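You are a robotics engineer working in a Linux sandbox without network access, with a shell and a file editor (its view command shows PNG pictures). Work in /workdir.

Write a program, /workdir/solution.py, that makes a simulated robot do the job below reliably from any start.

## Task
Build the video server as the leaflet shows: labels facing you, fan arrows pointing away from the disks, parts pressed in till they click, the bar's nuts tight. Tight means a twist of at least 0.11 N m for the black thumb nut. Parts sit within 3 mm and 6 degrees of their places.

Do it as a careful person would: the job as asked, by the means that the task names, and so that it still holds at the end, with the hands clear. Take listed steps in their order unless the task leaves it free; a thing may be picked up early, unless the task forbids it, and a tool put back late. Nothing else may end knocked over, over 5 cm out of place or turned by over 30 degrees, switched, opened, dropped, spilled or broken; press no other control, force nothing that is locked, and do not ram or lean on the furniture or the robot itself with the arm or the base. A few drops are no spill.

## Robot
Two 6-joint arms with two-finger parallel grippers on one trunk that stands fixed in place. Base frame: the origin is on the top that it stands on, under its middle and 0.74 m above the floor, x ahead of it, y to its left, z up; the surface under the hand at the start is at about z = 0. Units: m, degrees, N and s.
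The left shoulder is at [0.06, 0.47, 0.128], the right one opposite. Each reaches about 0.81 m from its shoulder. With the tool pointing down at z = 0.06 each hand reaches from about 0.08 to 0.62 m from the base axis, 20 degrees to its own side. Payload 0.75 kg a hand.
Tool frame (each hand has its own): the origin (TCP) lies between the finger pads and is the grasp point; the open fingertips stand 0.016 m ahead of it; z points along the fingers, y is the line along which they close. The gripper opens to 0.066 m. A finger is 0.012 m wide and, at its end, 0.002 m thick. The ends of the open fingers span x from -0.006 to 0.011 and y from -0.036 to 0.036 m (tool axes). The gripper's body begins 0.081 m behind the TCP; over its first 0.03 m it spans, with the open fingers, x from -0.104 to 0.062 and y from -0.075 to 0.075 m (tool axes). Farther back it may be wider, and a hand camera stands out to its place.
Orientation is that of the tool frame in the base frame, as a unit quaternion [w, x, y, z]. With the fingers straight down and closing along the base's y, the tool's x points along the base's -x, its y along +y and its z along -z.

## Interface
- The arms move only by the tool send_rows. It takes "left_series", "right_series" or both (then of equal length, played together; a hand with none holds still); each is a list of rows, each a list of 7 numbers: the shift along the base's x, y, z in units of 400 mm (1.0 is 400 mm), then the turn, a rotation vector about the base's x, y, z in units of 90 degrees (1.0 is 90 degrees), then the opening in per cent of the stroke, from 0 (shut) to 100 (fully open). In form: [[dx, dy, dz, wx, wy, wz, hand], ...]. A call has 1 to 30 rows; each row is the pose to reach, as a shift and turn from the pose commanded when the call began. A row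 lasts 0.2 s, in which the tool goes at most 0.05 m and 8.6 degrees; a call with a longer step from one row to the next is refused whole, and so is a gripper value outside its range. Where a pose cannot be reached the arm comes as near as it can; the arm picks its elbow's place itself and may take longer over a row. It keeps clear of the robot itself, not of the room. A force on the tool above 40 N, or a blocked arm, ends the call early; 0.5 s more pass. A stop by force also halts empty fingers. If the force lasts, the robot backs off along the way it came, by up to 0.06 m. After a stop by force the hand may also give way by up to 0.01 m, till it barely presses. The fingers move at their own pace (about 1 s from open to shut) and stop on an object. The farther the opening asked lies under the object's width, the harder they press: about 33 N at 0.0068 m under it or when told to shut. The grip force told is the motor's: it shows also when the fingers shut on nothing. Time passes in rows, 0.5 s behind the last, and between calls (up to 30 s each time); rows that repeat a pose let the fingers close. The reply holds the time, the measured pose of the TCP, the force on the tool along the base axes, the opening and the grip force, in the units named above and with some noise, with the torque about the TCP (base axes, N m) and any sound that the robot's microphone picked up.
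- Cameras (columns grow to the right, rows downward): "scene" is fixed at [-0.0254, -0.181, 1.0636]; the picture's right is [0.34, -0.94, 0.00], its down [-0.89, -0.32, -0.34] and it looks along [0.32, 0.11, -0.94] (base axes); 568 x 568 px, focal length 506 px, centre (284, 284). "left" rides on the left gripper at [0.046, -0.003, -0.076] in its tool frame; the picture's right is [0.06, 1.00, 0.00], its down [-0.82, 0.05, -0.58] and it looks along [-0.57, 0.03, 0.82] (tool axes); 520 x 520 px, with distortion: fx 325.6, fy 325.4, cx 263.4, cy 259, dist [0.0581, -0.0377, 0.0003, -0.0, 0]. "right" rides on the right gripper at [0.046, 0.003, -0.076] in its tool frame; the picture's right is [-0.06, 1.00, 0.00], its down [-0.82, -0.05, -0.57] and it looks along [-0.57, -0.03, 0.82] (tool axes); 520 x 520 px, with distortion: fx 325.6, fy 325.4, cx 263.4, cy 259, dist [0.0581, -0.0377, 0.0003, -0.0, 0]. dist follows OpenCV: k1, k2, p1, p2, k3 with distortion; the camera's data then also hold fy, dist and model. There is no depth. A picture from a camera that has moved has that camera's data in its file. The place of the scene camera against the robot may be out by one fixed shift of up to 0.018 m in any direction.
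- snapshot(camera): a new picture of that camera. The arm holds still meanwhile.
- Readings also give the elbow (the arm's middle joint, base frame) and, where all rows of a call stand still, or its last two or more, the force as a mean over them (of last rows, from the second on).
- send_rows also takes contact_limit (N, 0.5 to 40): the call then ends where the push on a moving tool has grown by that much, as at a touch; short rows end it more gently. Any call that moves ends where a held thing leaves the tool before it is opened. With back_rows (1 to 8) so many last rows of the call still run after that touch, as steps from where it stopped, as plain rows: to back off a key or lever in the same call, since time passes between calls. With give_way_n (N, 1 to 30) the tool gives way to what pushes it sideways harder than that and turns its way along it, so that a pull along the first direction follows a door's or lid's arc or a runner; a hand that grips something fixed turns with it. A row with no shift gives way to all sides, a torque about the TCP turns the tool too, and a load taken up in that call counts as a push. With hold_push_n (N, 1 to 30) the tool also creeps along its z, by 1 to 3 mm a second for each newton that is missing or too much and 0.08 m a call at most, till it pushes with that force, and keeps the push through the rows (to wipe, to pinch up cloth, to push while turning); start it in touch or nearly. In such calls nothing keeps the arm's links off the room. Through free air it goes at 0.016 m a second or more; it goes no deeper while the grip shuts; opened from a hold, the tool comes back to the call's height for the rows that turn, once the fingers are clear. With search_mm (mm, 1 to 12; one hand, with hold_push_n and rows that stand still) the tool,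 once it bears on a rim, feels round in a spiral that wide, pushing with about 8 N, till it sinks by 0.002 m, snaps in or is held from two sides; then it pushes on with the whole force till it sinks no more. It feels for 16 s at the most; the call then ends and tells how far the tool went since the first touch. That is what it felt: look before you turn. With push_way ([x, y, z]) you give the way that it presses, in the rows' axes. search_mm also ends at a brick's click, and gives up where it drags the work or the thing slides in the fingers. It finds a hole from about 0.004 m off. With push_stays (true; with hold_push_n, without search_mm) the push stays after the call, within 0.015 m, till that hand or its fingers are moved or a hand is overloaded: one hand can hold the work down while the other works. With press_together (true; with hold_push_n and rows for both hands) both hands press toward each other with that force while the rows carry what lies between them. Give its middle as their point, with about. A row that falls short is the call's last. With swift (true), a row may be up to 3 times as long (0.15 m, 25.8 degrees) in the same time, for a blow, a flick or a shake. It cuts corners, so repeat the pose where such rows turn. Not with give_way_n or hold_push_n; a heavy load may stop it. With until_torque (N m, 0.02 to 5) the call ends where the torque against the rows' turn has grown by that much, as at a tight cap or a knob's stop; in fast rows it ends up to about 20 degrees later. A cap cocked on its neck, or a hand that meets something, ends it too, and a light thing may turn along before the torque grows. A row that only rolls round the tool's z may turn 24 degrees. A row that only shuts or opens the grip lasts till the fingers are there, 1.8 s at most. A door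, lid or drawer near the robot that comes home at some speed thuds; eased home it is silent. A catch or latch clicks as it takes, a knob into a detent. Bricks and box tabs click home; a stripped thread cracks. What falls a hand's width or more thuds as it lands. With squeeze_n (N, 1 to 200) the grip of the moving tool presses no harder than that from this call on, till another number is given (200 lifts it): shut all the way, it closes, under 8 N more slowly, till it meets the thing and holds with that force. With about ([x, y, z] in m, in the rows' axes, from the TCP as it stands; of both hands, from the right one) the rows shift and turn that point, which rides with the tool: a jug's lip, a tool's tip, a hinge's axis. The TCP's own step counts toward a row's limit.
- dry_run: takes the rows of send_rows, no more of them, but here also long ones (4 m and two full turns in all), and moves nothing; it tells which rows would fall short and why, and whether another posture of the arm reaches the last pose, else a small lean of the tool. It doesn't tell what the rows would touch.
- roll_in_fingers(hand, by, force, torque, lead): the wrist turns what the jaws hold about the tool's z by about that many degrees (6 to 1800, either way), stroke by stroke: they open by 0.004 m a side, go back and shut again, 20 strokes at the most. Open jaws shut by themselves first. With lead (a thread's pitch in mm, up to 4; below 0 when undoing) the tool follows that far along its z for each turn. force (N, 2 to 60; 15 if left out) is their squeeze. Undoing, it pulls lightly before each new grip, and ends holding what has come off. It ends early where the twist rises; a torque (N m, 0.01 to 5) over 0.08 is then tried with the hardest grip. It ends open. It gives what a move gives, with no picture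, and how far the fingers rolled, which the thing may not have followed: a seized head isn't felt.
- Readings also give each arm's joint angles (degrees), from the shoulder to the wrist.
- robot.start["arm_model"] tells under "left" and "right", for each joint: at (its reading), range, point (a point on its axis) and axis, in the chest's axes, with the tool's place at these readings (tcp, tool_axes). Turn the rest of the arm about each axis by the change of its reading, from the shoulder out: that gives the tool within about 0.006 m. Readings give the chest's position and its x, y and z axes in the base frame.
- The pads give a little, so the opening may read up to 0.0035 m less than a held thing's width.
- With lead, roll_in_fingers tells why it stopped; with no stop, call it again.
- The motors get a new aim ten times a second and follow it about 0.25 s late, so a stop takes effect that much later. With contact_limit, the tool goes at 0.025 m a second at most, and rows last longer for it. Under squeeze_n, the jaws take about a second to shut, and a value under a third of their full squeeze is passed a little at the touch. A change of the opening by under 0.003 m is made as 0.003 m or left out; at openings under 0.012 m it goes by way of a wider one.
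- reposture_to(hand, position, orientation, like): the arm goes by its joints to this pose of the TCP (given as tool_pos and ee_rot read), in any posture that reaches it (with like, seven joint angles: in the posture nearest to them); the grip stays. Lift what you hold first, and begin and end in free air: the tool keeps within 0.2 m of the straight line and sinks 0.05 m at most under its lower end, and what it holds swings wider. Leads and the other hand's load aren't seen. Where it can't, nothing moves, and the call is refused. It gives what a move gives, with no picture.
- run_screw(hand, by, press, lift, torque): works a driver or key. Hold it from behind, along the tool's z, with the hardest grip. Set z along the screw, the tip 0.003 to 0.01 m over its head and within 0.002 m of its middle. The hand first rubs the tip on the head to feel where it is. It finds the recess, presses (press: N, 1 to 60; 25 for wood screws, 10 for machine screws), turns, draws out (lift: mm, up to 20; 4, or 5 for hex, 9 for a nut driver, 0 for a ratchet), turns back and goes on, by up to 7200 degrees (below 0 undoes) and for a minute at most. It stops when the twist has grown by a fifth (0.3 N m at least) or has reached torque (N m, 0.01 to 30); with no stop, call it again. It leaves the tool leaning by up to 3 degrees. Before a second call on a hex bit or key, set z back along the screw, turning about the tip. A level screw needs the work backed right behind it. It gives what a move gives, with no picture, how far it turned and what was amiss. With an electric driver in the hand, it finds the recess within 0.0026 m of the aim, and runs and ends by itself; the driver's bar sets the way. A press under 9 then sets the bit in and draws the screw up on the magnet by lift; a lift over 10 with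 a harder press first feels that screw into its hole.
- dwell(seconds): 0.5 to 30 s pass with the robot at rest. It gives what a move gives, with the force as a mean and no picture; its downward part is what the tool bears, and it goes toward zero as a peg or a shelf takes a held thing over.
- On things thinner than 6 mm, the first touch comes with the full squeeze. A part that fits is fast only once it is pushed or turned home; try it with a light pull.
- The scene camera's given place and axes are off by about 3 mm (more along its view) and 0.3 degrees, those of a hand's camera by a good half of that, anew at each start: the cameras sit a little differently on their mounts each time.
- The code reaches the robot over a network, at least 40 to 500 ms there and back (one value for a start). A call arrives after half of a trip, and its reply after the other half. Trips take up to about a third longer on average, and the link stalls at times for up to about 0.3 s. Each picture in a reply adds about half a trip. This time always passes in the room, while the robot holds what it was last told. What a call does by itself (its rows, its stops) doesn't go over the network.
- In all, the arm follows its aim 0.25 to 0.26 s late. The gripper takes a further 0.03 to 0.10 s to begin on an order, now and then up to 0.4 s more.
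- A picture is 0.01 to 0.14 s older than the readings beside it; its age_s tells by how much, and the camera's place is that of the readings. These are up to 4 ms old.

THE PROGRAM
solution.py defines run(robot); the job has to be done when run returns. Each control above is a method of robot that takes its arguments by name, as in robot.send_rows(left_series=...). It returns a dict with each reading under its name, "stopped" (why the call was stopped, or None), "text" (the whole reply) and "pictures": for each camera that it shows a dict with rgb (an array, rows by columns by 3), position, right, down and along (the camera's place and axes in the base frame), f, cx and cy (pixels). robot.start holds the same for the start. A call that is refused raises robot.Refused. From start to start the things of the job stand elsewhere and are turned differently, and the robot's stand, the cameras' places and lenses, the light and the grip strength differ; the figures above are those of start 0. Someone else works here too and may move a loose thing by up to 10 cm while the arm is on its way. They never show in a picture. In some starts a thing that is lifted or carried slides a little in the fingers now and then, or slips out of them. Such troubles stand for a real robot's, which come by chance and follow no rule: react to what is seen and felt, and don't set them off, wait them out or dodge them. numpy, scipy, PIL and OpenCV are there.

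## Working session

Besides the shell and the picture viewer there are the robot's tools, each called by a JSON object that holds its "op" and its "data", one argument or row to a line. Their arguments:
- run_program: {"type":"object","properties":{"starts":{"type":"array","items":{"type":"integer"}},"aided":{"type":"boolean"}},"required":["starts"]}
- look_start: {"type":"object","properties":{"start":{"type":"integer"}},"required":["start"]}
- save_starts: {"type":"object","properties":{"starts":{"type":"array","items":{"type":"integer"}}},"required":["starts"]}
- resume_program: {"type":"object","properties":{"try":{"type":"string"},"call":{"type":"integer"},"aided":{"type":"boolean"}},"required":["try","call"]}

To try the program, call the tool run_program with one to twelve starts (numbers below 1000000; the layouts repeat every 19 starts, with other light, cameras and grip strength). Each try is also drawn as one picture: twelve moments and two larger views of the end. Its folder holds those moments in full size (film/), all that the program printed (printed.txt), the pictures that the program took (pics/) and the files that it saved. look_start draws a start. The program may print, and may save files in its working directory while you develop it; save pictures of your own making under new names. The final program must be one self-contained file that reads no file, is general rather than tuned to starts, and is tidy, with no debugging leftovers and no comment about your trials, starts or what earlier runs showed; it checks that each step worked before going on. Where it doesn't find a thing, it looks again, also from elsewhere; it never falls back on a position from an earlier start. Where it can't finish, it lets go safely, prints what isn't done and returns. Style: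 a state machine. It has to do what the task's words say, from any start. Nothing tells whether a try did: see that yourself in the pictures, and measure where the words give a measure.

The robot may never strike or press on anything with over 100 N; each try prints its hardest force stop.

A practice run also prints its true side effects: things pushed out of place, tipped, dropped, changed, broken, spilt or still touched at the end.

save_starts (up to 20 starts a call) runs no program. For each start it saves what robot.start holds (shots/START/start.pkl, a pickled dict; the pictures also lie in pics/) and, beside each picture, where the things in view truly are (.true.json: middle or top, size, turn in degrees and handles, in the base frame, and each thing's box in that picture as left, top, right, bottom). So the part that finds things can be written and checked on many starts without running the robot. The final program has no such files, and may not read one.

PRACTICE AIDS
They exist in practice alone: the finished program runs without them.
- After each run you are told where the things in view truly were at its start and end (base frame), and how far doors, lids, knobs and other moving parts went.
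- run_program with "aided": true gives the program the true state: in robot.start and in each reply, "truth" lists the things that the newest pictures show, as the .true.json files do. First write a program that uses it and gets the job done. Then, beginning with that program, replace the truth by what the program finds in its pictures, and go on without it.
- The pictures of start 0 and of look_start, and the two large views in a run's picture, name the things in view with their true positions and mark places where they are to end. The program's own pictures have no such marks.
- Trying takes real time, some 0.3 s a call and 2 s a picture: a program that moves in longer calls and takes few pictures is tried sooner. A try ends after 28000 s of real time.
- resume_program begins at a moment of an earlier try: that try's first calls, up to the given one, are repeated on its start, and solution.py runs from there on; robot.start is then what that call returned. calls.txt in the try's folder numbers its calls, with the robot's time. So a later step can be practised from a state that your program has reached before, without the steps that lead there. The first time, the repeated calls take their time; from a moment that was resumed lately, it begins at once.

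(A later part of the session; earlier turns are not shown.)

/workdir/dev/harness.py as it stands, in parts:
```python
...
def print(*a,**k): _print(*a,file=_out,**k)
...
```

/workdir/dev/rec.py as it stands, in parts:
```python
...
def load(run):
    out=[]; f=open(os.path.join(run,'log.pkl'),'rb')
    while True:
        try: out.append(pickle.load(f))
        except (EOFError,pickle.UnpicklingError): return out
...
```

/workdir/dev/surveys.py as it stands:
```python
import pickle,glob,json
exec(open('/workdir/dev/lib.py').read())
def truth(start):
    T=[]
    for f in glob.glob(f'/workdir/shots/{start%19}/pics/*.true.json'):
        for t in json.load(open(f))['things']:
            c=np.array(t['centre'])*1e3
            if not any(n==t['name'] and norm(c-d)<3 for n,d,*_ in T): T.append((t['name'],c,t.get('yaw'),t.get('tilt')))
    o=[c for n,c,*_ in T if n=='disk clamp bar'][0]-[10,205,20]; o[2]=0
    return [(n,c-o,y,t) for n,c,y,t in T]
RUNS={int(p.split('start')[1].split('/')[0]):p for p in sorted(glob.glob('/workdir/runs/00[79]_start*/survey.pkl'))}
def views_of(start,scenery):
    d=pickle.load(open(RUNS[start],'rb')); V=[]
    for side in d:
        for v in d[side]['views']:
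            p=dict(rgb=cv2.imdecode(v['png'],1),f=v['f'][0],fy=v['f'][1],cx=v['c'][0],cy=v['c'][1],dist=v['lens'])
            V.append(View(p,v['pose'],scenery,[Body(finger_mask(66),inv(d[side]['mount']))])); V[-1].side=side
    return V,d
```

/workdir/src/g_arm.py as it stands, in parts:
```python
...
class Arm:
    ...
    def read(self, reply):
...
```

```bash
cd /workdir; cat dev/t_phys2.py dev/t_nut.py; ls runs; cat runs/011_start1/out.txt | head -80; python -c "
import json;d=json.load(open('shots/0/pics/000_scene.true.json'));print(json.dumps(d)[:3000])"
```

```text
exec(open('/workdir/dev/harness.py').read())
class Kind:
    def __init__(s,shape): s.shape=shape; s.skin=skin(shape.solids,5)
class Part(Body):
    def __init__(s,name,shape,pose): s.name=name; s.kind=Kind(shape); s.shape=shape; s.pose=pose
def setup(robot,sides,pts):
    w=World(); arms={s:Arm(robot,s,w) for s in ('left','right')}
    for s in arms: arms[s].travel(Arm.HOME)
    for s in sides:
        a=arms[s]; V=[a.find_kit()]
        for x,y in pts[s]: a.travel(a.vantage(np.array([x,y,10.]),260)); V.append(a.look())
        f=a.find_fingers(V); print(s,'fingers',f.share,f.step); a.travel(Arm.HOME)
    w.hazards=[]
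    return w,arms
def say(a,tag,goal=None):
    print('  %-8s t=%.1f'%(tag,a.reply['time_s']),'' if goal is None else step_between(goal,a.pose),'F',a.force,'w %.1f g %.0f'%(a.width,a.reply[a.side+'_finger_force']),[e[-75:] for e in extra(a.reply)])
def choose(a,part,seat,grips,relief,opening):
    best=None
    for g in grips:
        q=a.joints(np.array([part.pose@g,shift(z=60)@part.pose@g,seat@g,shift(z=70)@seat@g]))
        c=np.abs(q[:,5]).max() +500*(~relief.admits(np.array([part.pose@g,seat@g]),opening,TIGHT)).sum() if (a.slack(q)>0).all() else 1e9
        if best is None or c<best[0]: best=c,g
    print('   grip cost',best[0]); return best[1]

def pick(a,part,g,opening,lift,prior,weight=0):
    a.opening=66; Q=a.joints(np.array([part.pose@g@shift(z=-h) for h in (55,70,90,110,130)])); a.travel(Q[a.clear(Q,a.world.relief()).argmax()]); v=a.look()
    f=align([v],[part],part.pose[:3,3].copy(),prior); print(part.name,'kit %.2f %d'%(v.fit.share,v.fit.count),v.fit.step,'part %.2f %d'%(f.share,f.count),f.step,part.pose[:3,3]); shot(v,part.name+'_pre')
    a.grip(opening); goal=part.pose@g; a.slide(goal); say(a,'down',goal); before=a.pose
    a.grip(0); say(a,'shut',goal); part.in_hand=inv(a.pose)@part.pose; a.load=part; print('  in hand',step_between(inv(g),part.in_hand))
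    part.in_hand[1,3]=inv(g)[1,3]; a.lag.weight=weight
    up=shift(z=lift)@a.pose; a.slide(up,free=False,contact_limit=25); say(a,'lift',up); inhand(a,part,'lift')
def inhand(a,part,tag):
    v=a.look(); part.pose=a.pose@part.in_hand; R=np.kron(np.eye(2),a.pose[:3,:3]); b=Body(part.shape,part.pose.copy()); v.scenery=[x for x in v.scenery if x is not part]
    f=align([v],[b],a.pose[:3,3].copy(),R@spread(2,.5,2,1.5,3,1.5)@R.T); sd=np.sqrt(np.diag(inv(R.T@f.information@R+1e-3*np.eye(6))))
    print('  inhand',tag,'kit %.2f %d'%(v.fit.share,v.fit.count),v.fit.step,'part %.2f %d'%(f.share,f.count),R.T@f.step,'sd',sd); v.scenery.append(b); shot(v,part.name+'_'+tag)

def insert(a,part,seat,entry,opening,force=30):
    T=lambda h: shift(z=h)@seat@inv(part.in_hand)
    a.travel(a.joints(T(max(entry+15,0)+50))); a.slide(T(entry+10)); say(a,'over',T(entry+10)); inhand(a,part,'over')
    a.settle_at(T(entry+3)); say(a,'aim',T(entry+3))
    if part.name.startswith('nut'):
        a.push(5); say(a,'touch',T(0)); inhand(a,part,'touch')
        for k in range(5):
            a.read(a.robot.roll_in_fingers(hand=a.side,by=1800 if k else 360,force=15,torque=0.16,lead=0.8)); a.aim=None; say(a,'roll',T(0)); print(extra(a.reply))
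            if k==0: v=a.look(); shot(v,'nut_roll')
            if 'tight' in a.reply['text'] or 'twist' in a.reply['text'] or 'torque' in a.reply['text']: break
        a.opening=a.width
    else:
        a.push(10,search_mm=4); say(a,'search',T(0))
        if force and step_between(T(0),a.pose)[2]<5:
            for F in (15,20,25,30):
                if a.sounds: break
                a.push(F,1.0); say(a,'push%d'%F,T(0))
        a.sounds=[]
        a.sync(a.lag.aim(a.q)); say(a,'sync',T(0)); inhand(a,part,'in')
        a.grip(opening); say(a,'open',T(0))
    part.pose=seat.copy(); a.load=None; a.lag.weight=0
    a.slide(shift(z=50)@a.pose,free=False); a.grip(66); v=a.look()
    f=align([v],[part],part.pose[:3,3].copy(),spread(1,1,3,2,2,2)); print('  seated part %.2f %d'%(f.share,f.count),f.step); shot(v,part.name+'_done')
def down(z,yaws=(90,-90),x=3.0): return [shift(0,0,z+16)@rz(a)@shift(x=x)@ry(180) for a in yaws]
@guarded
def run(robot):
    w,A=setup(robot,('right','left'),{'right':[(0,-280),(0,-90)],'left':[(0,280),(0,84)]})
    P=lambda n,s,*p: w.parts.append(Part(n,s,shift(*p))) or w.parts[-1]
    mem=[P('mem%d'%k,MEMORY,*r,23) for k,r in enumerate(MEMORY_RACKS)]; card=P('card',CARD,*CARD_RACK,34); bar=P('bar',BAR,*BAR_RACK,20); sink=P('sink',SINK,130,-205,22)
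    disks={n:P(n,DISKS[n],*r,46.3) for n,r in zip(('green','red','blue','yellow'),DISK_RACKS)}
    TR=truth(); tight=spread(.2,.3,.2,.3,.2,.2); loose=spread(2,2,.3,.3,.3,2)
    fans=[P('fan%d'%c[0],FAN,*c) for n,c,y,t in TR if n=='case fan' and c[2]>35]; power=[P('power',POWER,*c) for n,c,y,t in TR if n=='power module' and c[2]>29]
    nuts=[P('nut%d'%c[0],NUT,*c) for n,c,y,t in TR if n=='black thumb nut']
    jobs=[('right',sink,shift(CPU_X,PCB_Y,34.9),down(0),52,30,5,loose,0),
          ('right',mem[0],shift(MEMORY_XS[0],PCB_Y,PCB+15),down(6),12,35,17,tight,30),('right',mem[1],shift(MEMORY_XS[1],PCB_Y,PCB+15),down(-2),12,35,17,tight,30),
          ('right',card,shift(CARD_X,PCB_Y,PCB+26),down(8),14,35,17,tight,30)]
    jobs+=[('right',p,shift(POWER_X,PCB_Y,PCB+23),down(5),35,35,10,loose,30) for p in power]
    jobs+=[('right',p,shift(x,FAN_Y,FLOOR+30),down(12,(0,180)),35,35,15,loose,30) for p,x in zip(fans,FAN_XS)]
    jobs+=[('left',disks[n],shift(x,DISK_Y,PCB+38),down(38-d),23,35,38,tight,30) for n,x,d in zip(('red','yellow'),DISK_XS,(14,18))]
    jobs+=[('left',bar,shift(0,DISK_Y,POST_TOP+3),down(-2.5,(0,180)),28,35,14,tight,0)]
    jobs+=[('left',p,shift(x,DISK_Y,POST_TOP+12),down(-4,range(0,360,30),0),30,35,8,loose,0) for p,x in zip(nuts,(-STUD_X,STUD_X))]
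    for side,part,seat,grips,opening,lift,entry,prior,force in jobs:
        a=A[side]
        if side=='left' and norm(A['right'].q-Arm.HOME)>5: A['right'].travel(Arm.HOME)
        try:
            g=choose(a,part,seat,grips,w.relief(part),opening); pick(a,part,g,opening,lift,prior,2*(part in disks.values())); insert(a,part,seat,entry,opening,force)
        except Trouble as e:
            print('TROUBLE',e); a.grip(opening); a.load=None; a.slide(shift(z=60)@a.pose,free=False)
exec(open('/workdir/dev/t_phys2.py').read())
def tr(a,near):
    r=a.robot.snapshot(camera=a.side); T=r.get('truth') or []
    if isinstance(T,dict): T=T.get('things',T)
    return [(t['centre'],t.get('yaw'),t.get('tilt'),t.get('foot_top_z')) for t in T if 'nut' in t['name'] and t['centre'][2]>0.09]
def roll(a,angle,opening=None,step=23.9,**o):
    if a.aim is None: a.sync(a.lag.aim(a.q))
    axis=a.chain.tool(a.aim)[:3,2]; n=int(np.ceil(abs(angle)/step)); rows=[]
    if opening is not None: a.opening=opening; rows.append([0.]*6+[100*opening/STROKE])
    rows+=[[0.,0.,0.,*(axis*t/90).tolist(),100*a.opening/STROKE] for t in np.linspace(0,angle,n+1)[1:]]; rows+=rows[-1:]
    a.read(a.robot.send_rows(**{a.side+'_series':rows},**o)); a.aim=a.aim+np.eye(6)[5]*a.chain.sign*angle
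    if a.reply['stopped'] or 'short' in a.reply['text']: a.aim=None
    return a.reply['stopped']
def sayn(a,tag,x):
    p=a.pose; print('  %-7s t=%.1f'%(tag,a.reply['time_s']),apply(p,[0,0,6])-[x,DISK_Y,105.3],'ax',deg(p[:2,2]),'q6 %.0f'%a.q[5],'F',a.force,'M',a.reply[a.side+'_moment'],'w %.1f g %.0f'%(a.width,a.reply[a.side+'_finger_force']),[e[-90:] for e in extra(a.reply) if not e.startswith('truth')][:3])
@guarded
def run(robot):
    start=int(os.getcwd().split('start')[-1]) if 'start' in os.getcwd() else 1
    w,A=setup(robot,('left',),{'left':[(0,280),(0,84)]}); a=A['left']
    P=lambda n,s,*p: w.parts.append(Part(n,s,shift(*p))) or w.parts[-1]
    bar=P('bar',BAR,*BAR_RACK,20); disks={n:P(n,DISKS[n],*r,46.3) for n,r in zip(('green','red','blue','yellow'),DISK_RACKS)}
    tight=spread(.2,.3,.2,.3,.2,.2); loose=spread(2,2,.3,.3,.3,2)
    nuts=[P('nut%d'%c[0],NUT,*c) for n,c,y,t in truth() if n=='black thumb nut']
    seat=shift(0,DISK_Y,POST_TOP+3); g=choose(a,bar,seat,down(-2.5,(0,180)),w.relief(bar),28); pick(a,bar,g,28,35,tight)
    T=lambda h: shift(z=h)@seat@inv(bar.in_hand)
    a.travel(a.joints(T(60))); a.slide(T(24)); inhand(a,bar,'over'); a.settle_at(T(16),0.6); say(a,'aim',T(16)); a.slide(T(8),25,free=False); say(a,'gate',T(0))
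    if step_between(T(0),a.pose)[2]>11.5: a.push(8,search_mm=3); say(a,'search',T(0)); a.sync(a.lag.aim(a.q))
    else: a.slide(T(0.5),30,free=False); say(a,'down',T(0))
    a.grip(28); a.load=None; bar.pose=seat; a.slide(shift(z=50)@a.pose,free=False)
    x=-STUD_X if start in (1,) else STUD_X
    nut=max(nuts,key=lambda n:n.pose[1,3] if start!=12 else -n.pose[0,3]); 
    if start==1: nut=max(nuts,key=lambda n:n.pose[0,3])
    seat=shift(x,DISK_Y,105.3); g=choose(a,nut,shift(-STUD_X,DISK_Y,105.3),down(-4,range(0,360,30),0),w.relief(nut),30); pick(a,nut,g,30,35,loose)
    way=unit(np.r_[(seat[:3,3]-apply(a.calibration.base,a.chain.shoulder))[:2],0])
    for tilt in (0,2,4,6,8,10):
        R=turn(tilt*np.cross(way,Z))
        cands=[seat@R@rz(y)@inv(nut.in_hand) for y in range(0,360,10)]; Q=a.joints(np.array([shift(z=14)@c for c in cands]))
        ok=a.slack(Q)>4
        if ok.any(): break
    k=np.argmin(np.where(ok,np.abs(Q[:,5]*a.chain.sign+130),1e9)); T=lambda h: shift(z=h)@cands[k]; print('tilt',tilt,Q[k])
    a.travel(Q[k]+[0,-6,0,0,6,0]); a.slide(T(14)); inhand(a,nut,'over'); a.settle_at(T(11),0.6); sayn(a,'aim',x)
    a.slide(T(3),25,free=False); sayn(a,'gate',x); print(tr(a,x))
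    if step_between(T(0),a.pose)[2]>6.3: a.push(8,search_mm=3); sayn(a,'search',x); a.sync(a.lag.aim(a.q)); print(tr(a,x))
    kw={12:dict(squeeze_n=18)}.get(start,{}); tight_n=0
    for k in range(11):
        s=roll(a,160-a.q[5]*a.chain.sign,until_torque=0.16,**kw); sayn(a,'turn%d'%k,x); print('     ',tr(a,x))
        if s: tight_n+=1
        if tight_n==3: break
        a.load=None
        roll(a,(-160 if not s else -30)-a.q[5]*a.chain.sign,30); sayn(a,'back',x)
        v=a.look(); nut.pose=shift(x,DISK_Y,107); f=align([v],[nut],nut.pose[:3,3].copy(),spread(.3,.3,2.5,.3,.3,.1)); shot(v,'back%d'%k); print('      seen',v.fit.share,f.share,nut.pose[:3,3])
        goal=placed(a.pose,np.zeros(3)); goal=placed(goal,nut.pose[:3,3]*[0,0,1]+[x,DISK_Y,0]-goal[:3,2]*12)
        if norm(step_between(a.pose,goal)[:3])>1.5: a.slide(shift(z=6)@goal,free=False); a.slide(goal,30,free=False); sayn(a,'centre',x)
        a.grip(0); sayn(a,'shut',x)
    a.grip(40); a.slide(shift(z=12)@a.pose,free=False); a.load=None
    a.travel(a.vantage(np.array([x,DISK_Y,103.]),130,slants=(55,65))); v=a.look(); nut.pose=shift(x,DISK_Y,106); f=align([v],[nut],nut.pose[:3,3].copy(),spread(.3,.3,2.5,.3,.3,.1)); shot(v,'side'); print('side',f.share,nut.pose[:3,3],tr(a,x))
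002_start1
003_start1
004_start1
004_start12
005_start1
005_start12
006_start1
006_start12
006_start2
006_start3
006_start4
006_start5
007_start0
007_start12
007_start2
007_start3
007_start7
007_start9
008_start0
008_start12
009_start1
009_start10
009_start4
009_start5
009_start6
009_start8
010_start1
010_start12
011_start1
011_start12
011_start9
left fingers 0.5696151018303652 [ 1.73 -0.06 -1.77  0.13  0.06  0.04]
   grip cost 55.80244485567678
bar kit 0.84 213 [-0.45 -0.51 -0.3  -0.12  0.05 -0.03] part 1.00 181 [ 0.07  0.44 -0.02 -0.03 -0.09 -0.06] [ 10.07 205.44  19.98]
  down     t=26.3 [-0.11 -0.85 -0.26 -0.13 -0.1  -0.  ] F [0.3 0.1 3. ] w 28.1 g 0 []
  shut     t=27.3 [-0.1  -0.65 -0.46 -0.13 -0.09  0.34] F [ 1.7 -2.2  5.9] w 17.0 g 30 []
  in hand [-0.09  0.7  -0.47 -0.13  0.09  0.34]
  lift     t=30.2 [-0.62  0.06 -2.92  0.31  0.49  0.05] F [ 0.2 -0.4 -8.2] w 17.0 g 29 []
  inhand lift kit 0.97 39 [-0.11 -0.92 -0.01 -0.04  0.06 -0.05] part 0.76 155 [-0.04  0.24  2.02  0.06 -1.66  0.01] sd [1.17 0.35 0.37 1.85 0.43 0.07]
  inhand over kit 0.48 584 [-0.28  0.21 -0.47  0.1   0.02  0.04] part 0.58 152 [ 0.25  0.05 -0.12 -0.14 -0.36 -0.2 ] sd [1.69 0.53 0.41 2.85 0.61 0.07]
  aim      t=36.6 [-0.04 -0.26  1.57  0.02  0.04  0.03] F [ 2.6 -1.4  3.8] w 17.0 g 29 []
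  gate     t=38.0 [ 0.06 -0.47  8.47 -0.09  0.03  0.05] F [ 1.2 -1.3  4.3] w 17.0 g 29 []
  down     t=39.5 [-0.14 -0.17  1.17  0.02  0.03  0.07] F [ 1.4 -2.6  4.9] w 17.0 g 28 []
   grip cost 35.187007862556676
nut160 kit 0.56 52 [-0.18  0.04  0.04  0.1   0.05 -0.04] part 0.91 60 [0.91 1.9  0.19 0.01 0.   0.52] [160.91 305.9   14.19]
  down     t=49.5 [-0.42 -0.38  0.33 -0.17 -0.3  -0.05] F [ 3.  -2.5  4.8] w 30.0 g 0 []
  shut     t=50.6 [ 1.58  3.53  0.24 -0.05 -0.34  0.17] F [-2.8  1.   4.8] w 18.1 g 29 []
  in hand [-0.28 -3.88  0.23  0.12  0.32  0.17]
  lift     t=53.7 [-0.21 -0.3  -1.61  0.08  0.45 -0.3 ] F [-0.1 -0.2 -6.9] w 18.1 g 29 []
  inhand lift kit 0.30 32 [-0.22  0.06 -0.08  0.    0.03 -0.  ] part 0.88 37 [ 1.43  0.09 -2.3   0.13 -2.98 -0.  ] sd [ 0.35  0.29  0.55  1.82  0.87 31.61]
tilt 0 [ 65.5   19.64  82.2   -1.53  78.8  125.64]
  inhand over kit 0.72 474 [ 0.11 -0.9  -0.09 -0.19 -0.19 -0.  ] part 0.74 33 [ 0.74 -0.35 -2.48 -0.66 -0.28  0.02] sd [ 0.57  0.3   0.85  1.5   1.15 31.62]
  aim     t=62.1 [-0.04 -0.81 18.79] ax [0.24 0.2 ] q6 126 F [1.2 0.2 4.1] M [0.23, 0.25, 0.04] w 18.1 g 29 []
  gate    t=63.5 [ 0.43 -0.09  9.8 ] ax [0.04 0.34] q6 126 F [-0.3  0.4  6.9] M [0.24, -0.09, 0.03] w 18.1 g 30 []
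[([0.251, 0.064, 0.11], 96.0, 0, [0.104, 0.116])]
  turn0   t=67.1 [0.55 0.73 9.  ] ax [0.23 0.19] q6 -159 F [ 1.6 -2.6  7.6] M [0.29, 0.08, 0.07] w 18.1 g 29 []
      [([0.251, 0.064, 0.109], 171.0, 0, [0.103, 0.115])]
  back    t=71.7 [0.23 1.19 6.6 ] ax [-0.08  0.59] q6 159 F [-0.6  2.1  0.1] M [-0.09, 0.1, 0.0] w 30.1 g 0 []
      seen 0.7672204284946287 0.9037373982759666 [-83.85  83.5  110.45]
  centre  t=74.5 [-0.28 -0.18 11.16] ax [-0.27  0.72] q6 160 F [  4.  -11.    2.5] M [0.26, 0.21, 0.02] w 30.1 g 0 []
  shut    t=75.6 [ 0.13  0.12 11.16] ax [-0.18  0.64] q6 159 F [-0.4  0.2 -1.3] M [-0.26, 0.03, -0.03] w 18.4 g 29 []
  turn1   t=79.2 [ 0.1   0.33 10.46] ax [-0.17  0.58] q6 -160 F [ 0.7 -3.1 -0.2] M [0.09, -0.04, 0.01] w 18.1 g 29 []
      [([0.251, 0.064, 0.109], -150.0, 0, [0.103, 0.115])]
  back    t=84.3 [-0.1   0.63 10.57] ax [-0.35  0.8 ] q6 159 F [ 1.1 -2.1 -0.6] M [-0.14, -0.17, -0.06] w 30.2 g 0 []
      seen 0.7583149277397893 0.9134954647046433 [-83.85  83.44 109.84]
  shut    t=85.7 [ 0.21  0.79 10.51] ax [-0.38  0.8 ] q6 160 F [ 2.6 -7.3  0.5] M [0.34, 0.04, -0.03] w 18.6 g 29 []
  turn2   t=89.8 [-0.2   0.82 10.12] ax [-0.32  0.6 ] q6 -159 F [ 1.  -3.3  0.1] M [0.0, -0.03, 0.08] w 18.4 g 28 []
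      [([0.251, 0.064, 0.108], -111.0, 0, [0.102, 0.114])]
  back    t=94.0 [-0.18  0.57 10.32] ax [-0.37  0.63] q6 159 F [ 1.6 -3.  -0.7] M [0.04, 0.17, 0.01] w 30.4 g 0 []
      seen 0.772226328927606 0.9341208977403215 [-83.8   83.42 109.14]
  shut    t=95.4 [ 0.36  1.03 10.43] ax [-0.33  0.88] q6 160 F [ 0.7 -3.   0.6] M [0.18, -0.09, -0.01] w 18.7 g 29 []
  turn3   t=99.1 [-0.28  1.08  9.93] ax [-0.35  0.84] q6 -160 F [ 1.5 -2.9  0.2] M [0.02, -0.06, 0.02] w 18.7 g 29 []
      [([0.251, 0.064, 0.107], -71.0, 0, [0.101, 0.113])]
  back    t=103.4 [-0.25  0.92 10.53] ax [-0.41  0.79] q6 160 F [ 2.2 -4.8  0.6] M [0.2, 0.23, 0.04] w 29.7 g 0 []
      seen 0.7732644077455285 0.8346594641856192 [-83.83  83.47 108.94]
  shut    t=104.9 [ 0.26  0.83 10.53] ax [-0.41  0.79] q6 160 F [ 2.1 -1.6 -0.7] M [0.13, -0.11, -0.02] w 18.8 g 29 []
  turn4   t=109.0 [-0.26  0.89 10.02] ax [-0.26  0.79] q6 -159 F [ 0.2 -0.7  0.1] M [-0.02, -0.18, 0.03] w 18.8 g 29 []
      [([0.251, 0.064, 0.107], -30.0, 0, [0.101, 0.113])]
  back    t=113.2 [-0.14  0.82 10.23] ax [-0.4   0.79] q6 159 F [-0.1 -0.7 -1. ] M [-0.08, -0.07, 0.0] w 29.8 g 0 []
      seen 0.7644358682928862 0.8001983595416917 [-83.75  83.47 108.24]
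  centre  t=116.3 [ 0.23 -0.11  9.8 ] ax [-0.34  0.88] q6 159 F [ 2.2 -2.9  4.7] M [0.26, 0.25, 0.04] w 29.8 g 0 []
  shut    t=117.3 [0.14 0.2  8.69] ax [-0.26  0.97] q6 160 F [-0.8  3.3  5.3] M [-0.12, 0.17, 0.01] w 18.9 g 29 []
  turn5   t=120.9 [0.61 0.15 7.69] ax [-0.23  0.9 ] q6 -160 F [-0.8  1.8  3.8] M [0.1, -0.19, 0.01] w 18.9 g 29 []
      [([0.251, 0.064, 0.106], 10.0, 0, [0.1, 0.112])]
  back    t=125.2 [0.01 0.53 6.7 ] ax [-0.43  1.28] q6 159 F [ 1.4 -0.3  2.7] M [0.23, 0.25, 0.04] w 29.9 g 0 []
      seen 0.7696362389840358 0.7720477463867875 [-83.79  83.53 107.42]
  centre  t=128.0 [0.16 0.07 8.77] ax [-0.44  1.28] q6 159 F [ 0.8 -1.9  4.4] M [0.33, 0.07, -0.02] w 29.9 g 0 []
  shut    t=129.2 [ 0.47 -0.24  8.27] ax [-0.35  1.2 ] q6 159 F [ 1. -3.  8.] M [0.3, 0.08, 0.0] w 18.7 g 29 []
  turn6   t=133.6 [0.33 0.55 7.16] ax [-0.34  1.32] q6 -158 F [-0.6  0.9  0.1] M [-0.21, 0.2, -0.03] w 18.1 g 29 ['eft hand): the torque grew by the amount asked; the commanded pose is now the measured one']
      [([0.251, 0.064, 0.105], 67.0, 0, [0.099, 0.111])]
  back    t=137.9 [-0.4   0.73  7.34] ax [-0.04  1.76] q6 30 F [-0.4  1.1 -1.8] M [0.0, 0.06, 0.01] w 30.2 g 0 []
      seen 0.7269302290142765 0.5556829900940662 [-84.25  83.97 105.76]
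  shut    t=139.3 [-0.04 -0.08  7.29] ax [-0.14  1.63] q6 30 F [-0.4  2.1  0.1] M [-0.26, -0.09, -0.03] w 18.3 g 29 []
  turn7   t=140.3 [-3.24  2.97  7.29] ax [-0.6   2.53] q6 19 F [-2.7  3.3  5.1] M [0.06, 0.09, -0.25] w 17.6 g 29 ['eft hand): the torque grew by the amount asked; the commanded pose is now the measured one']
      [([0.251, 0.064, 0.105], 68.0, 0, [0.099, 0.111])]
  back    t=142.8 [-3.05  3.01  7.5 ] ax [-0.66  2.63] q6 30 F [-1.7  5.2 -2.3] M [-0.33, 0.01, 0.01] w 30.5 g 0 []
      seen 0.7484185892079784 0.6003139360702764 [-84.25  83.94 105.93]
  centre  t=145.7 [ 0.21 -0.69  6.78] ax [-0.38  2.38] q6 30 F [ 0.5 -2.1  4.8] M [0.24, 0.23, 0.02] w 30.5 g 0 []
  shut    t=146.8 [-0.21 -0.37  5.78] ax [-0.53  2.66] q6 30 F [-0.9  0.1  2.7] M [0.18, 0.08, -0.04] w 18.3 g 29 []
  turn8   t=148.0 [-0.69  0.18  5.69] ax [-0.62  2.74] q6 4 F [-2.5  6.  -0.8] M [-0.18, -0.01, -0.17] w 18.1 g 29 ['eft hand): the torque grew by the amount asked; the commanded pose is now the measured one']
      [([0.251, 0.064, 0.105], 49.0, 0, [0.099, 0.111])]
side 0.880556295936363 [-84.07  83.73 105.89] [([0.251, 0.064, 0.105], 49.0, 0, [0.099, 0.111])]
{"time_s": 0.0, "things": [{"name": "disk clamp bar", "centre": [0.295, 0.185, 0.02], "size": [0.018, 0.186, 0.006], "yaw": -90.0, "tilt": 0, "foot_top_z": [0.017, 0.023], "box": [164, 224, 205, 300]}, {"name": "heat sink", "centre": [0.415, -0.225, 0.022], "size": [0.086, 0.04, 0.028], "yaw": -90.0, "tilt": 0, "foot_top_z": [0.008, 0.036], "box": [357, 264, 376, 283]}, {"name": "red disk drive", "centre": [0.28, 0.285, 0.046], "size": [0.1, 0.015, 0.076], "yaw": -90.0, "tilt": 0, "foot_top_z": [0.009, 0.084], "box": [110, 231, 162, 262]}, {"name": "yellow disk drive", "centre": [0.37, 0.285, 0.046], "size": [0.1, 0.015, 0.076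], "yaw": -90.0, "tilt": 0, "foot_top_z": [0.009, 0.084], "box": [129, 196, 179, 227]}, {"name": "green disk drive", "centre": [0.235, 0.285, 0.046], "size": [0.1, 0.015, 0.076], "yaw": -90.0, "tilt": 0, "foot_top_z": [0.009, 0.084], "box": [101, 249, 153, 280]}, {"name": "blue disk drive", "centre": [0.325, 0.285, 0.046], "size": [0.1, 0.015, 0.076], "yaw": -90.0, "tilt": 0, "foot_top_z": [0.009, 0.084], "box": [120, 213, 170, 244]}, {"name": "black thumb nut", "centre": [0.439, -0.023, 0.014], "size": [0.02, 0.019, 0.012], "yaw": -28.0, "tilt": 0, "foot_top_z": [0.008, 0.02]}, {"name": "case fan", "centre": [0.213, -0.406, 0.019], "size": [0.025, 0.06, 0.06], "yaw": -90.0, "tilt": 104, "foot_top_z": [0.0, 0.039], "box": [415, 369, 434, 405]}, {"name": "push pin", "centre": [0.484, -0.299, 0.007], "size": [0.013, 0.013, 0.021], "yaw": 161.0, "tilt": 90, "foot_top_z": [0.0, 0.013], "box": [413, 253, 421, 262]}, {"name": "black thumb nut", "centre": [0.559, 0.246, 0.006], "size": [0.02, 0.019, 0.012], "yaw": -2.0, "tilt": 0, "foot_top_z": [0.0, 0.012], "box": [202, 156, 211, 165]}, {"name": "case fan", "centre": [0.559, -0.351, 0.013], "size": [0.025, 0.06, 0.06], "yaw": 64.0, "tilt": 90, "foot_top_z": [0.0, 0.025], "box": [428, 217, 468, 255]}, {"name": "push pin", "centre": [0.431, -0.145, 0.015], "size": [0.013, 0.013, 0.021], "yaw": -70.0, "tilt": 90, "foot_top_z": [0.006, 0.024]}, {"name": "memory module", "centre": [0.23, -0.325, 0.023], "size": [0.068, 0.004, 0.03], "yaw": -90.0, "tilt": 0, "foot_top_z": [0.008, 0.038], "box": [383, 359, 408, 372]}, {"name": "memory module", "centre": [0.272, -0.325, 0.023], "size": [0.068, 0.004, 0.03], "yaw": -90.0, "tilt": 0, "foot_top_z": [0.008, 0.038], "box": [388, 340, 410, 352]}, {"name": "camera power card", "centre": [0.317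, -0.33, 0.034], "size": [0.092, 0.01, 0.052], "yaw": -90.0, "tilt": 0, "foot_top_z": [0.008, 0.06], "box": [391, 316, 406, 329]}, {"name": "power module", "centre": [0.44, -0.479, 0.013], "size": [0.092, 0.026, 0.046], "yaw": -112.0, "tilt": 90, "foot_top_z": [0.0, 0.026], "box": [467, 279, 518, 324]}]}
```

View /workdir/start0/pics/000_scene.png

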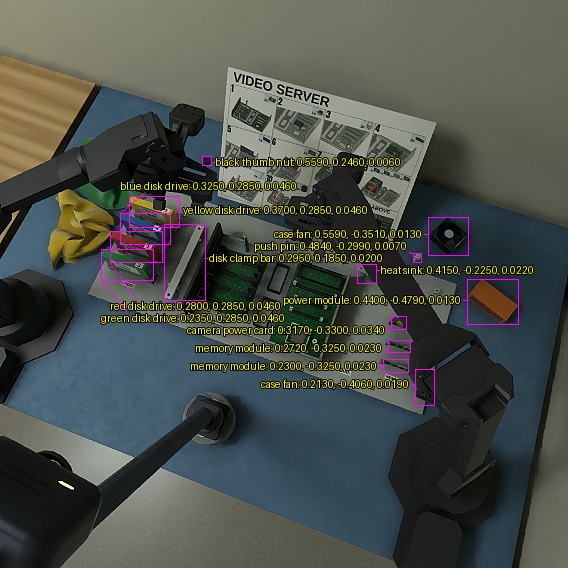

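```bash
cd /workdir; cat > /tmp/alltruth.py <<'E'
exec(open('/workdir/dev/surveys.py').read())
for s in range(19):
    T=truth(s)
    print(s,' | '.join('%s(%d,%d,%d)y%d t%d'%(n.split()[-1][:3] if 'power' not in n else 'pow',*c.round(),y,t) for n,c,y,t in sorted(T,key=lambda t:t[0]) if n in('heat sink','case fan','push pin','black thumb nut','power module')), len(T))
E
python /tmp/alltruth.py; sed -n 1,60p runs/011_start1/printed.txt
```

```text
0 nut(154,-3,14)y-28 t0 | nut(274,266,6)y-2 t0 | fan(-72,-386,19)y-90 t104 | fan(274,-331,13)y64 t90 | sin(130,-205,22)y-90 t0 | pow(155,-459,13)y-112 t90 | pin(199,-279,7)y161 t90 | pin(146,-125,15)y-70 t90 16
1 nut(160,304,14)y5 t0 | nut(-86,347,14)y-69 t0 | fan(-55,-205,38)y-90 t0 | fan(35,-205,38)y-90 t0 | sin(130,-205,22)y-90 t0 | pow(66,-364,21)y-89 t90 | pin(121,-131,15)y-34 t90 | pin(222,-258,7)y-51 t90 16
2 nut(133,318,15)y12 t0 | nut(137,145,15)y-26 t0 | fan(-139,-2,19)y-180 t102 | fan(-124,-365,21)y-179 t90 | sin(130,-205,23)y-90 t0 | pow(86,-435,13)y66 t90 | pin(236,-278,7)y64 t90 16
3 nut(-231,290,6)y-134 t0 | nut(132,176,14)y85 t0 | fan(285,-280,13)y-9 t90 | fan(35,-205,38)y-90 t0 | sin(130,-205,22)y-90 t0 | pow(86,-423,17)y-47 t93 | pin(127,14,15)y-45 t90 | pin(-53,-420,7)y131 t90 16
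4 nut(249,271,6)y130 t0 | nut(132,59,14)y132 t0 | fan(198,-254,18)y0 t96 | fan(35,-205,38)y-90 t0 | sin(129,-205,22)y-90 t0 | pow(-93,-448,13)y-151 t90 | pin(-113,-355,15)y-25 t90 | pin(91,-363,15)y-51 t90 16
5 nut(208,301,6)y143 t0 | nut(244,260,6)y-83 t0 | fan(37,-413,17)y-90 t93 | fan(252,-283,13)y-99 t90 | sin(130,-205,22)y-90 t0 | pow(-211,-353,13)y-2 t90 | pin(134,-58,15)y-98 t90 16
6 nut(141,180,14)y-13 t0 | nut(245,359,6)y140 t0 | fan(261,-365,13)y-29 t90 | fan(-119,-413,17)y-90 t92 | sin(130,-205,22)y-90 t0 | pow(126,-376,21)y10 t90 | pin(280,-278,7)y15 t90 | pin(149,-100,15)y-160 t90 16
7 nut(264,274,6)y-10 t0 | nut(168,208,14)y-176 t0 | fan(-121,-376,21)y-129 t90 | fan(138,62,21)y-166 t90 | sin(148,-205,22)y-94 t0 | pow(284,-267,13)y96 t90 | pin(96,-411,7)y156 t90 | pin(-34,-419,7)y-27 t90 16
8 nut(164,148,14)y93 t0 | nut(294,211,6)y6 t0 | fan(-55,-205,38)y-90 t0 | fan(-112,-373,21)y-124 t90 | sin(128,-238,22)y-111 t0 | pow(-15,-409,13)y7 t90 | pin(108,-442,7)y141 t90 | pin(-245,-192,7)y175 t90 16
9 nut(145,310,14)y-10 t0 | nut(253,308,6)y-80 t0 | fan(-88,-370,21)y-105 t90 | fan(30,-440,13)y150 t90 | sin(146,-191,22)y-73 t0 | pow(139,-11,21)y-89 t90 | pin(85,-321,15)y-137 t90 | pin(169,-316,15)y106 t90 16
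10 nut(251,260,6)y134 t0 | nut(131,319,14)y-33 t0 | fan(-55,-205,38)y-90 t0 | fan(-78,-389,19)y-90 t94 | sin(151,-144,22)y-91 t0 | pow(125,-417,17)y-151 t85 16
11 nut(-99,349,14)y-177 t0 | nut(130,166,14)y93 t0 | fan(254,-360,13)y40 t90 | fan(85,-456,13)y8 t90 | sin(130,-205,22)y-90 t0 | pow(-208,-293,13)y143 t90 | pin(233,-434,7)y140 t90 | pin(-111,-355,15)y-14 t90 16
12 nut(124,314,14)y65 t0 | nut(-201,205,6)y-161 t0 | fan(269,-332,13)y122 t90 | fan(-15,-462,13)y37 t90 | sin(130,-205,22)y-90 t0 | pow(82,-310,31)y-90 t0 16
13 nut(129,114,14)y75 t0 | nut(127,296,14)y-41 t0 | fan(-55,-205,38)y-90 t0 | fan(99,-356,21)y-119 t90 | sin(112,-265,22)y96 t0 | pow(298,-311,13)y-118 t90 | pin(132,-92,15)y71 t90 16
14 nut(162,195,14)y-144 t0 | nut(163,59,14)y130 t0 | fan(-55,-205,38)y-90 t0 | fan(35,-205,38)y-90 t0 | sin(130,-205,22)y-90 t0 | pow(87,-397,19)y93 t90 | pin(128,-45,15)y-69 t90 | pin(281,-259,7)y-74 t90 16
15 nut(292,279,6)y98 t0 | fan(174,-437,13)y59 t90 | fan(35,-205,39)y-90 t0 | sin(130,-205,23)y-90 t0 | pow(255,-311,13)y-79 t90 | pin(136,-109,15)y50 t90 16
16 nut(-90,360,14)y123 t0 | nut(212,248,6)y162 t0 | fan(100,-464,13)y-103 t90 | fan(35,-205,38)y-90 t0 | sin(150,-225,22)y105 t0 | pow(253,-307,13)y-118 t90 | pin(162,-69,15)y-75 t91 | pin(-76,-332,15)y-24 t90 16
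17 nut(128,166,14)y43 t0 | nut(282,246,6)y58 t0 | fan(-55,-205,38)y-90 t0 | fan(224,-415,13)y-82 t90 | sin(129,-205,22)y-90 t0 | pow(238,-275,13)y51 t90 | pin(117,-469,7)y-141 t90 16
18 nut(-111,332,14)y133 t0 | nut(139,172,14)y-179 t0 | fan(59,-404,17)y-90 t92 | fan(161,-105,21)y-179 t90 | sin(130,-205,22)y-90 t0 | pow(217,-324,13)y119 t90 | pin(-66,-395,6)y-59 t90 | pin(174,-410,7)y-104 t90 16
```

```bash
cd /workdir; cat > /tmp/alltruth.py <<'E'
exec(open('/workdir/dev/surveys.py').read())
for s in (2,10,12,15):
    T=truth(s)
    print(s,[(n,c.round().tolist(),y,t) for n,c,y,t in T if 'disk' not in n and 'memory' not in n])
E
python /tmp/alltruth.py; ls shots/10/pics; ls shots; ls runs/009_start10
```

```text
2 [('heat sink', [130.0, -205.0, 23.0], -90.0, 0), ('black thumb nut', [133.0, 318.0, 15.0], 12.0, 0), ('case fan', [-139.0, -2.0, 19.0], -180.0, 102), ('push pin', [236.0, -278.0, 7.0], 64.0, 90), ('black thumb nut', [137.0, 145.0, 15.0], -26.0, 0), ('case fan', [-124.0, -365.0, 21.0], -179.0, 90), ('camera power card', [32.0, -310.0, 34.0], -90.0, 0), ('power module', [86.0, -435.0, 13.0], 66.0, 90), ('video server chassis', [0.0, 3.0, 58.0], -90.0, 0)]
10 [('heat sink', [151.0, -144.0, 22.0], -91.0, 0), ('black thumb nut', [251.0, 260.0, 6.0], 134.0, 0), ('case fan', [-55.0, -205.0, 38.0], -90.0, 0), ('black thumb nut', [131.0, 319.0, 14.0], -33.0, 0), ('case fan', [-78.0, -389.0, 19.0], -90.0, 94), ('camera power card', [32.0, -310.0, 34.0], -90.0, 0), ('power module', [125.0, -417.0, 17.0], -151.0, 85), ('video server chassis', [0.0, 3.0, 58.0], -90.0, 0), ('video server kit board', [20.0, 0.0, 17.0], -90.0, 0)]
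12 [('heat sink', [130.0, -205.0, 22.0], -90.0, 0), ('black thumb nut', [124.0, 314.0, 14.0], 65.0, 0), ('case fan', [269.0, -332.0, 13.0], 122.0, 90), ('black thumb nut', [-201.0, 205.0, 6.0], -161.0, 0), ('case fan', [-15.0, -462.0, 13.0], 37.0, 90), ('camera power card', [32.0, -310.0, 34.0], -90.0, 0), ('power module', [82.0, -310.0, 31.0], -90.0, 0), ('video server chassis', [0.0, 3.0, 58.0], -90.0, 0), ('video server kit board', [20.0, 0.0, 17.0], -90.0, 0)]
15 [('heat sink', [130.0, -205.0, 23.0], -90.0, 0), ('black thumb nut', [292.0, 279.0, 6.0], 98.0, 0), ('case fan', [174.0, -437.0, 13.0], 59.0, 90), ('case fan', [35.0, -205.0, 39.0], -90.0, 0), ('push pin', [136.0, -109.0, 15.0], 50.0, 90), ('camera power card', [32.0, -310.0, 35.0], -90.0, 1), ('power module', [255.0, -311.0, 13.0], -79.0, 90), ('video server chassis', [0.0, 3.0, 59.0], -90.0, 0), ('video server kit board', [20.0, 0.0, 17.0], -90.0, 0)]
000_left.json
000_left.png
000_left.true.json
000_right.json
000_right.png
000_right.true.json
000_scene.json
000_scene.png
000_scene.true.json
0
1
10
11
12
13
14
15
16
17
18
2
3
4
5
6
7
8
9
calls.txt
film
film.png
log.pkl
out.txt
pics
printed.txt
solution.py
survey.pkl
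```

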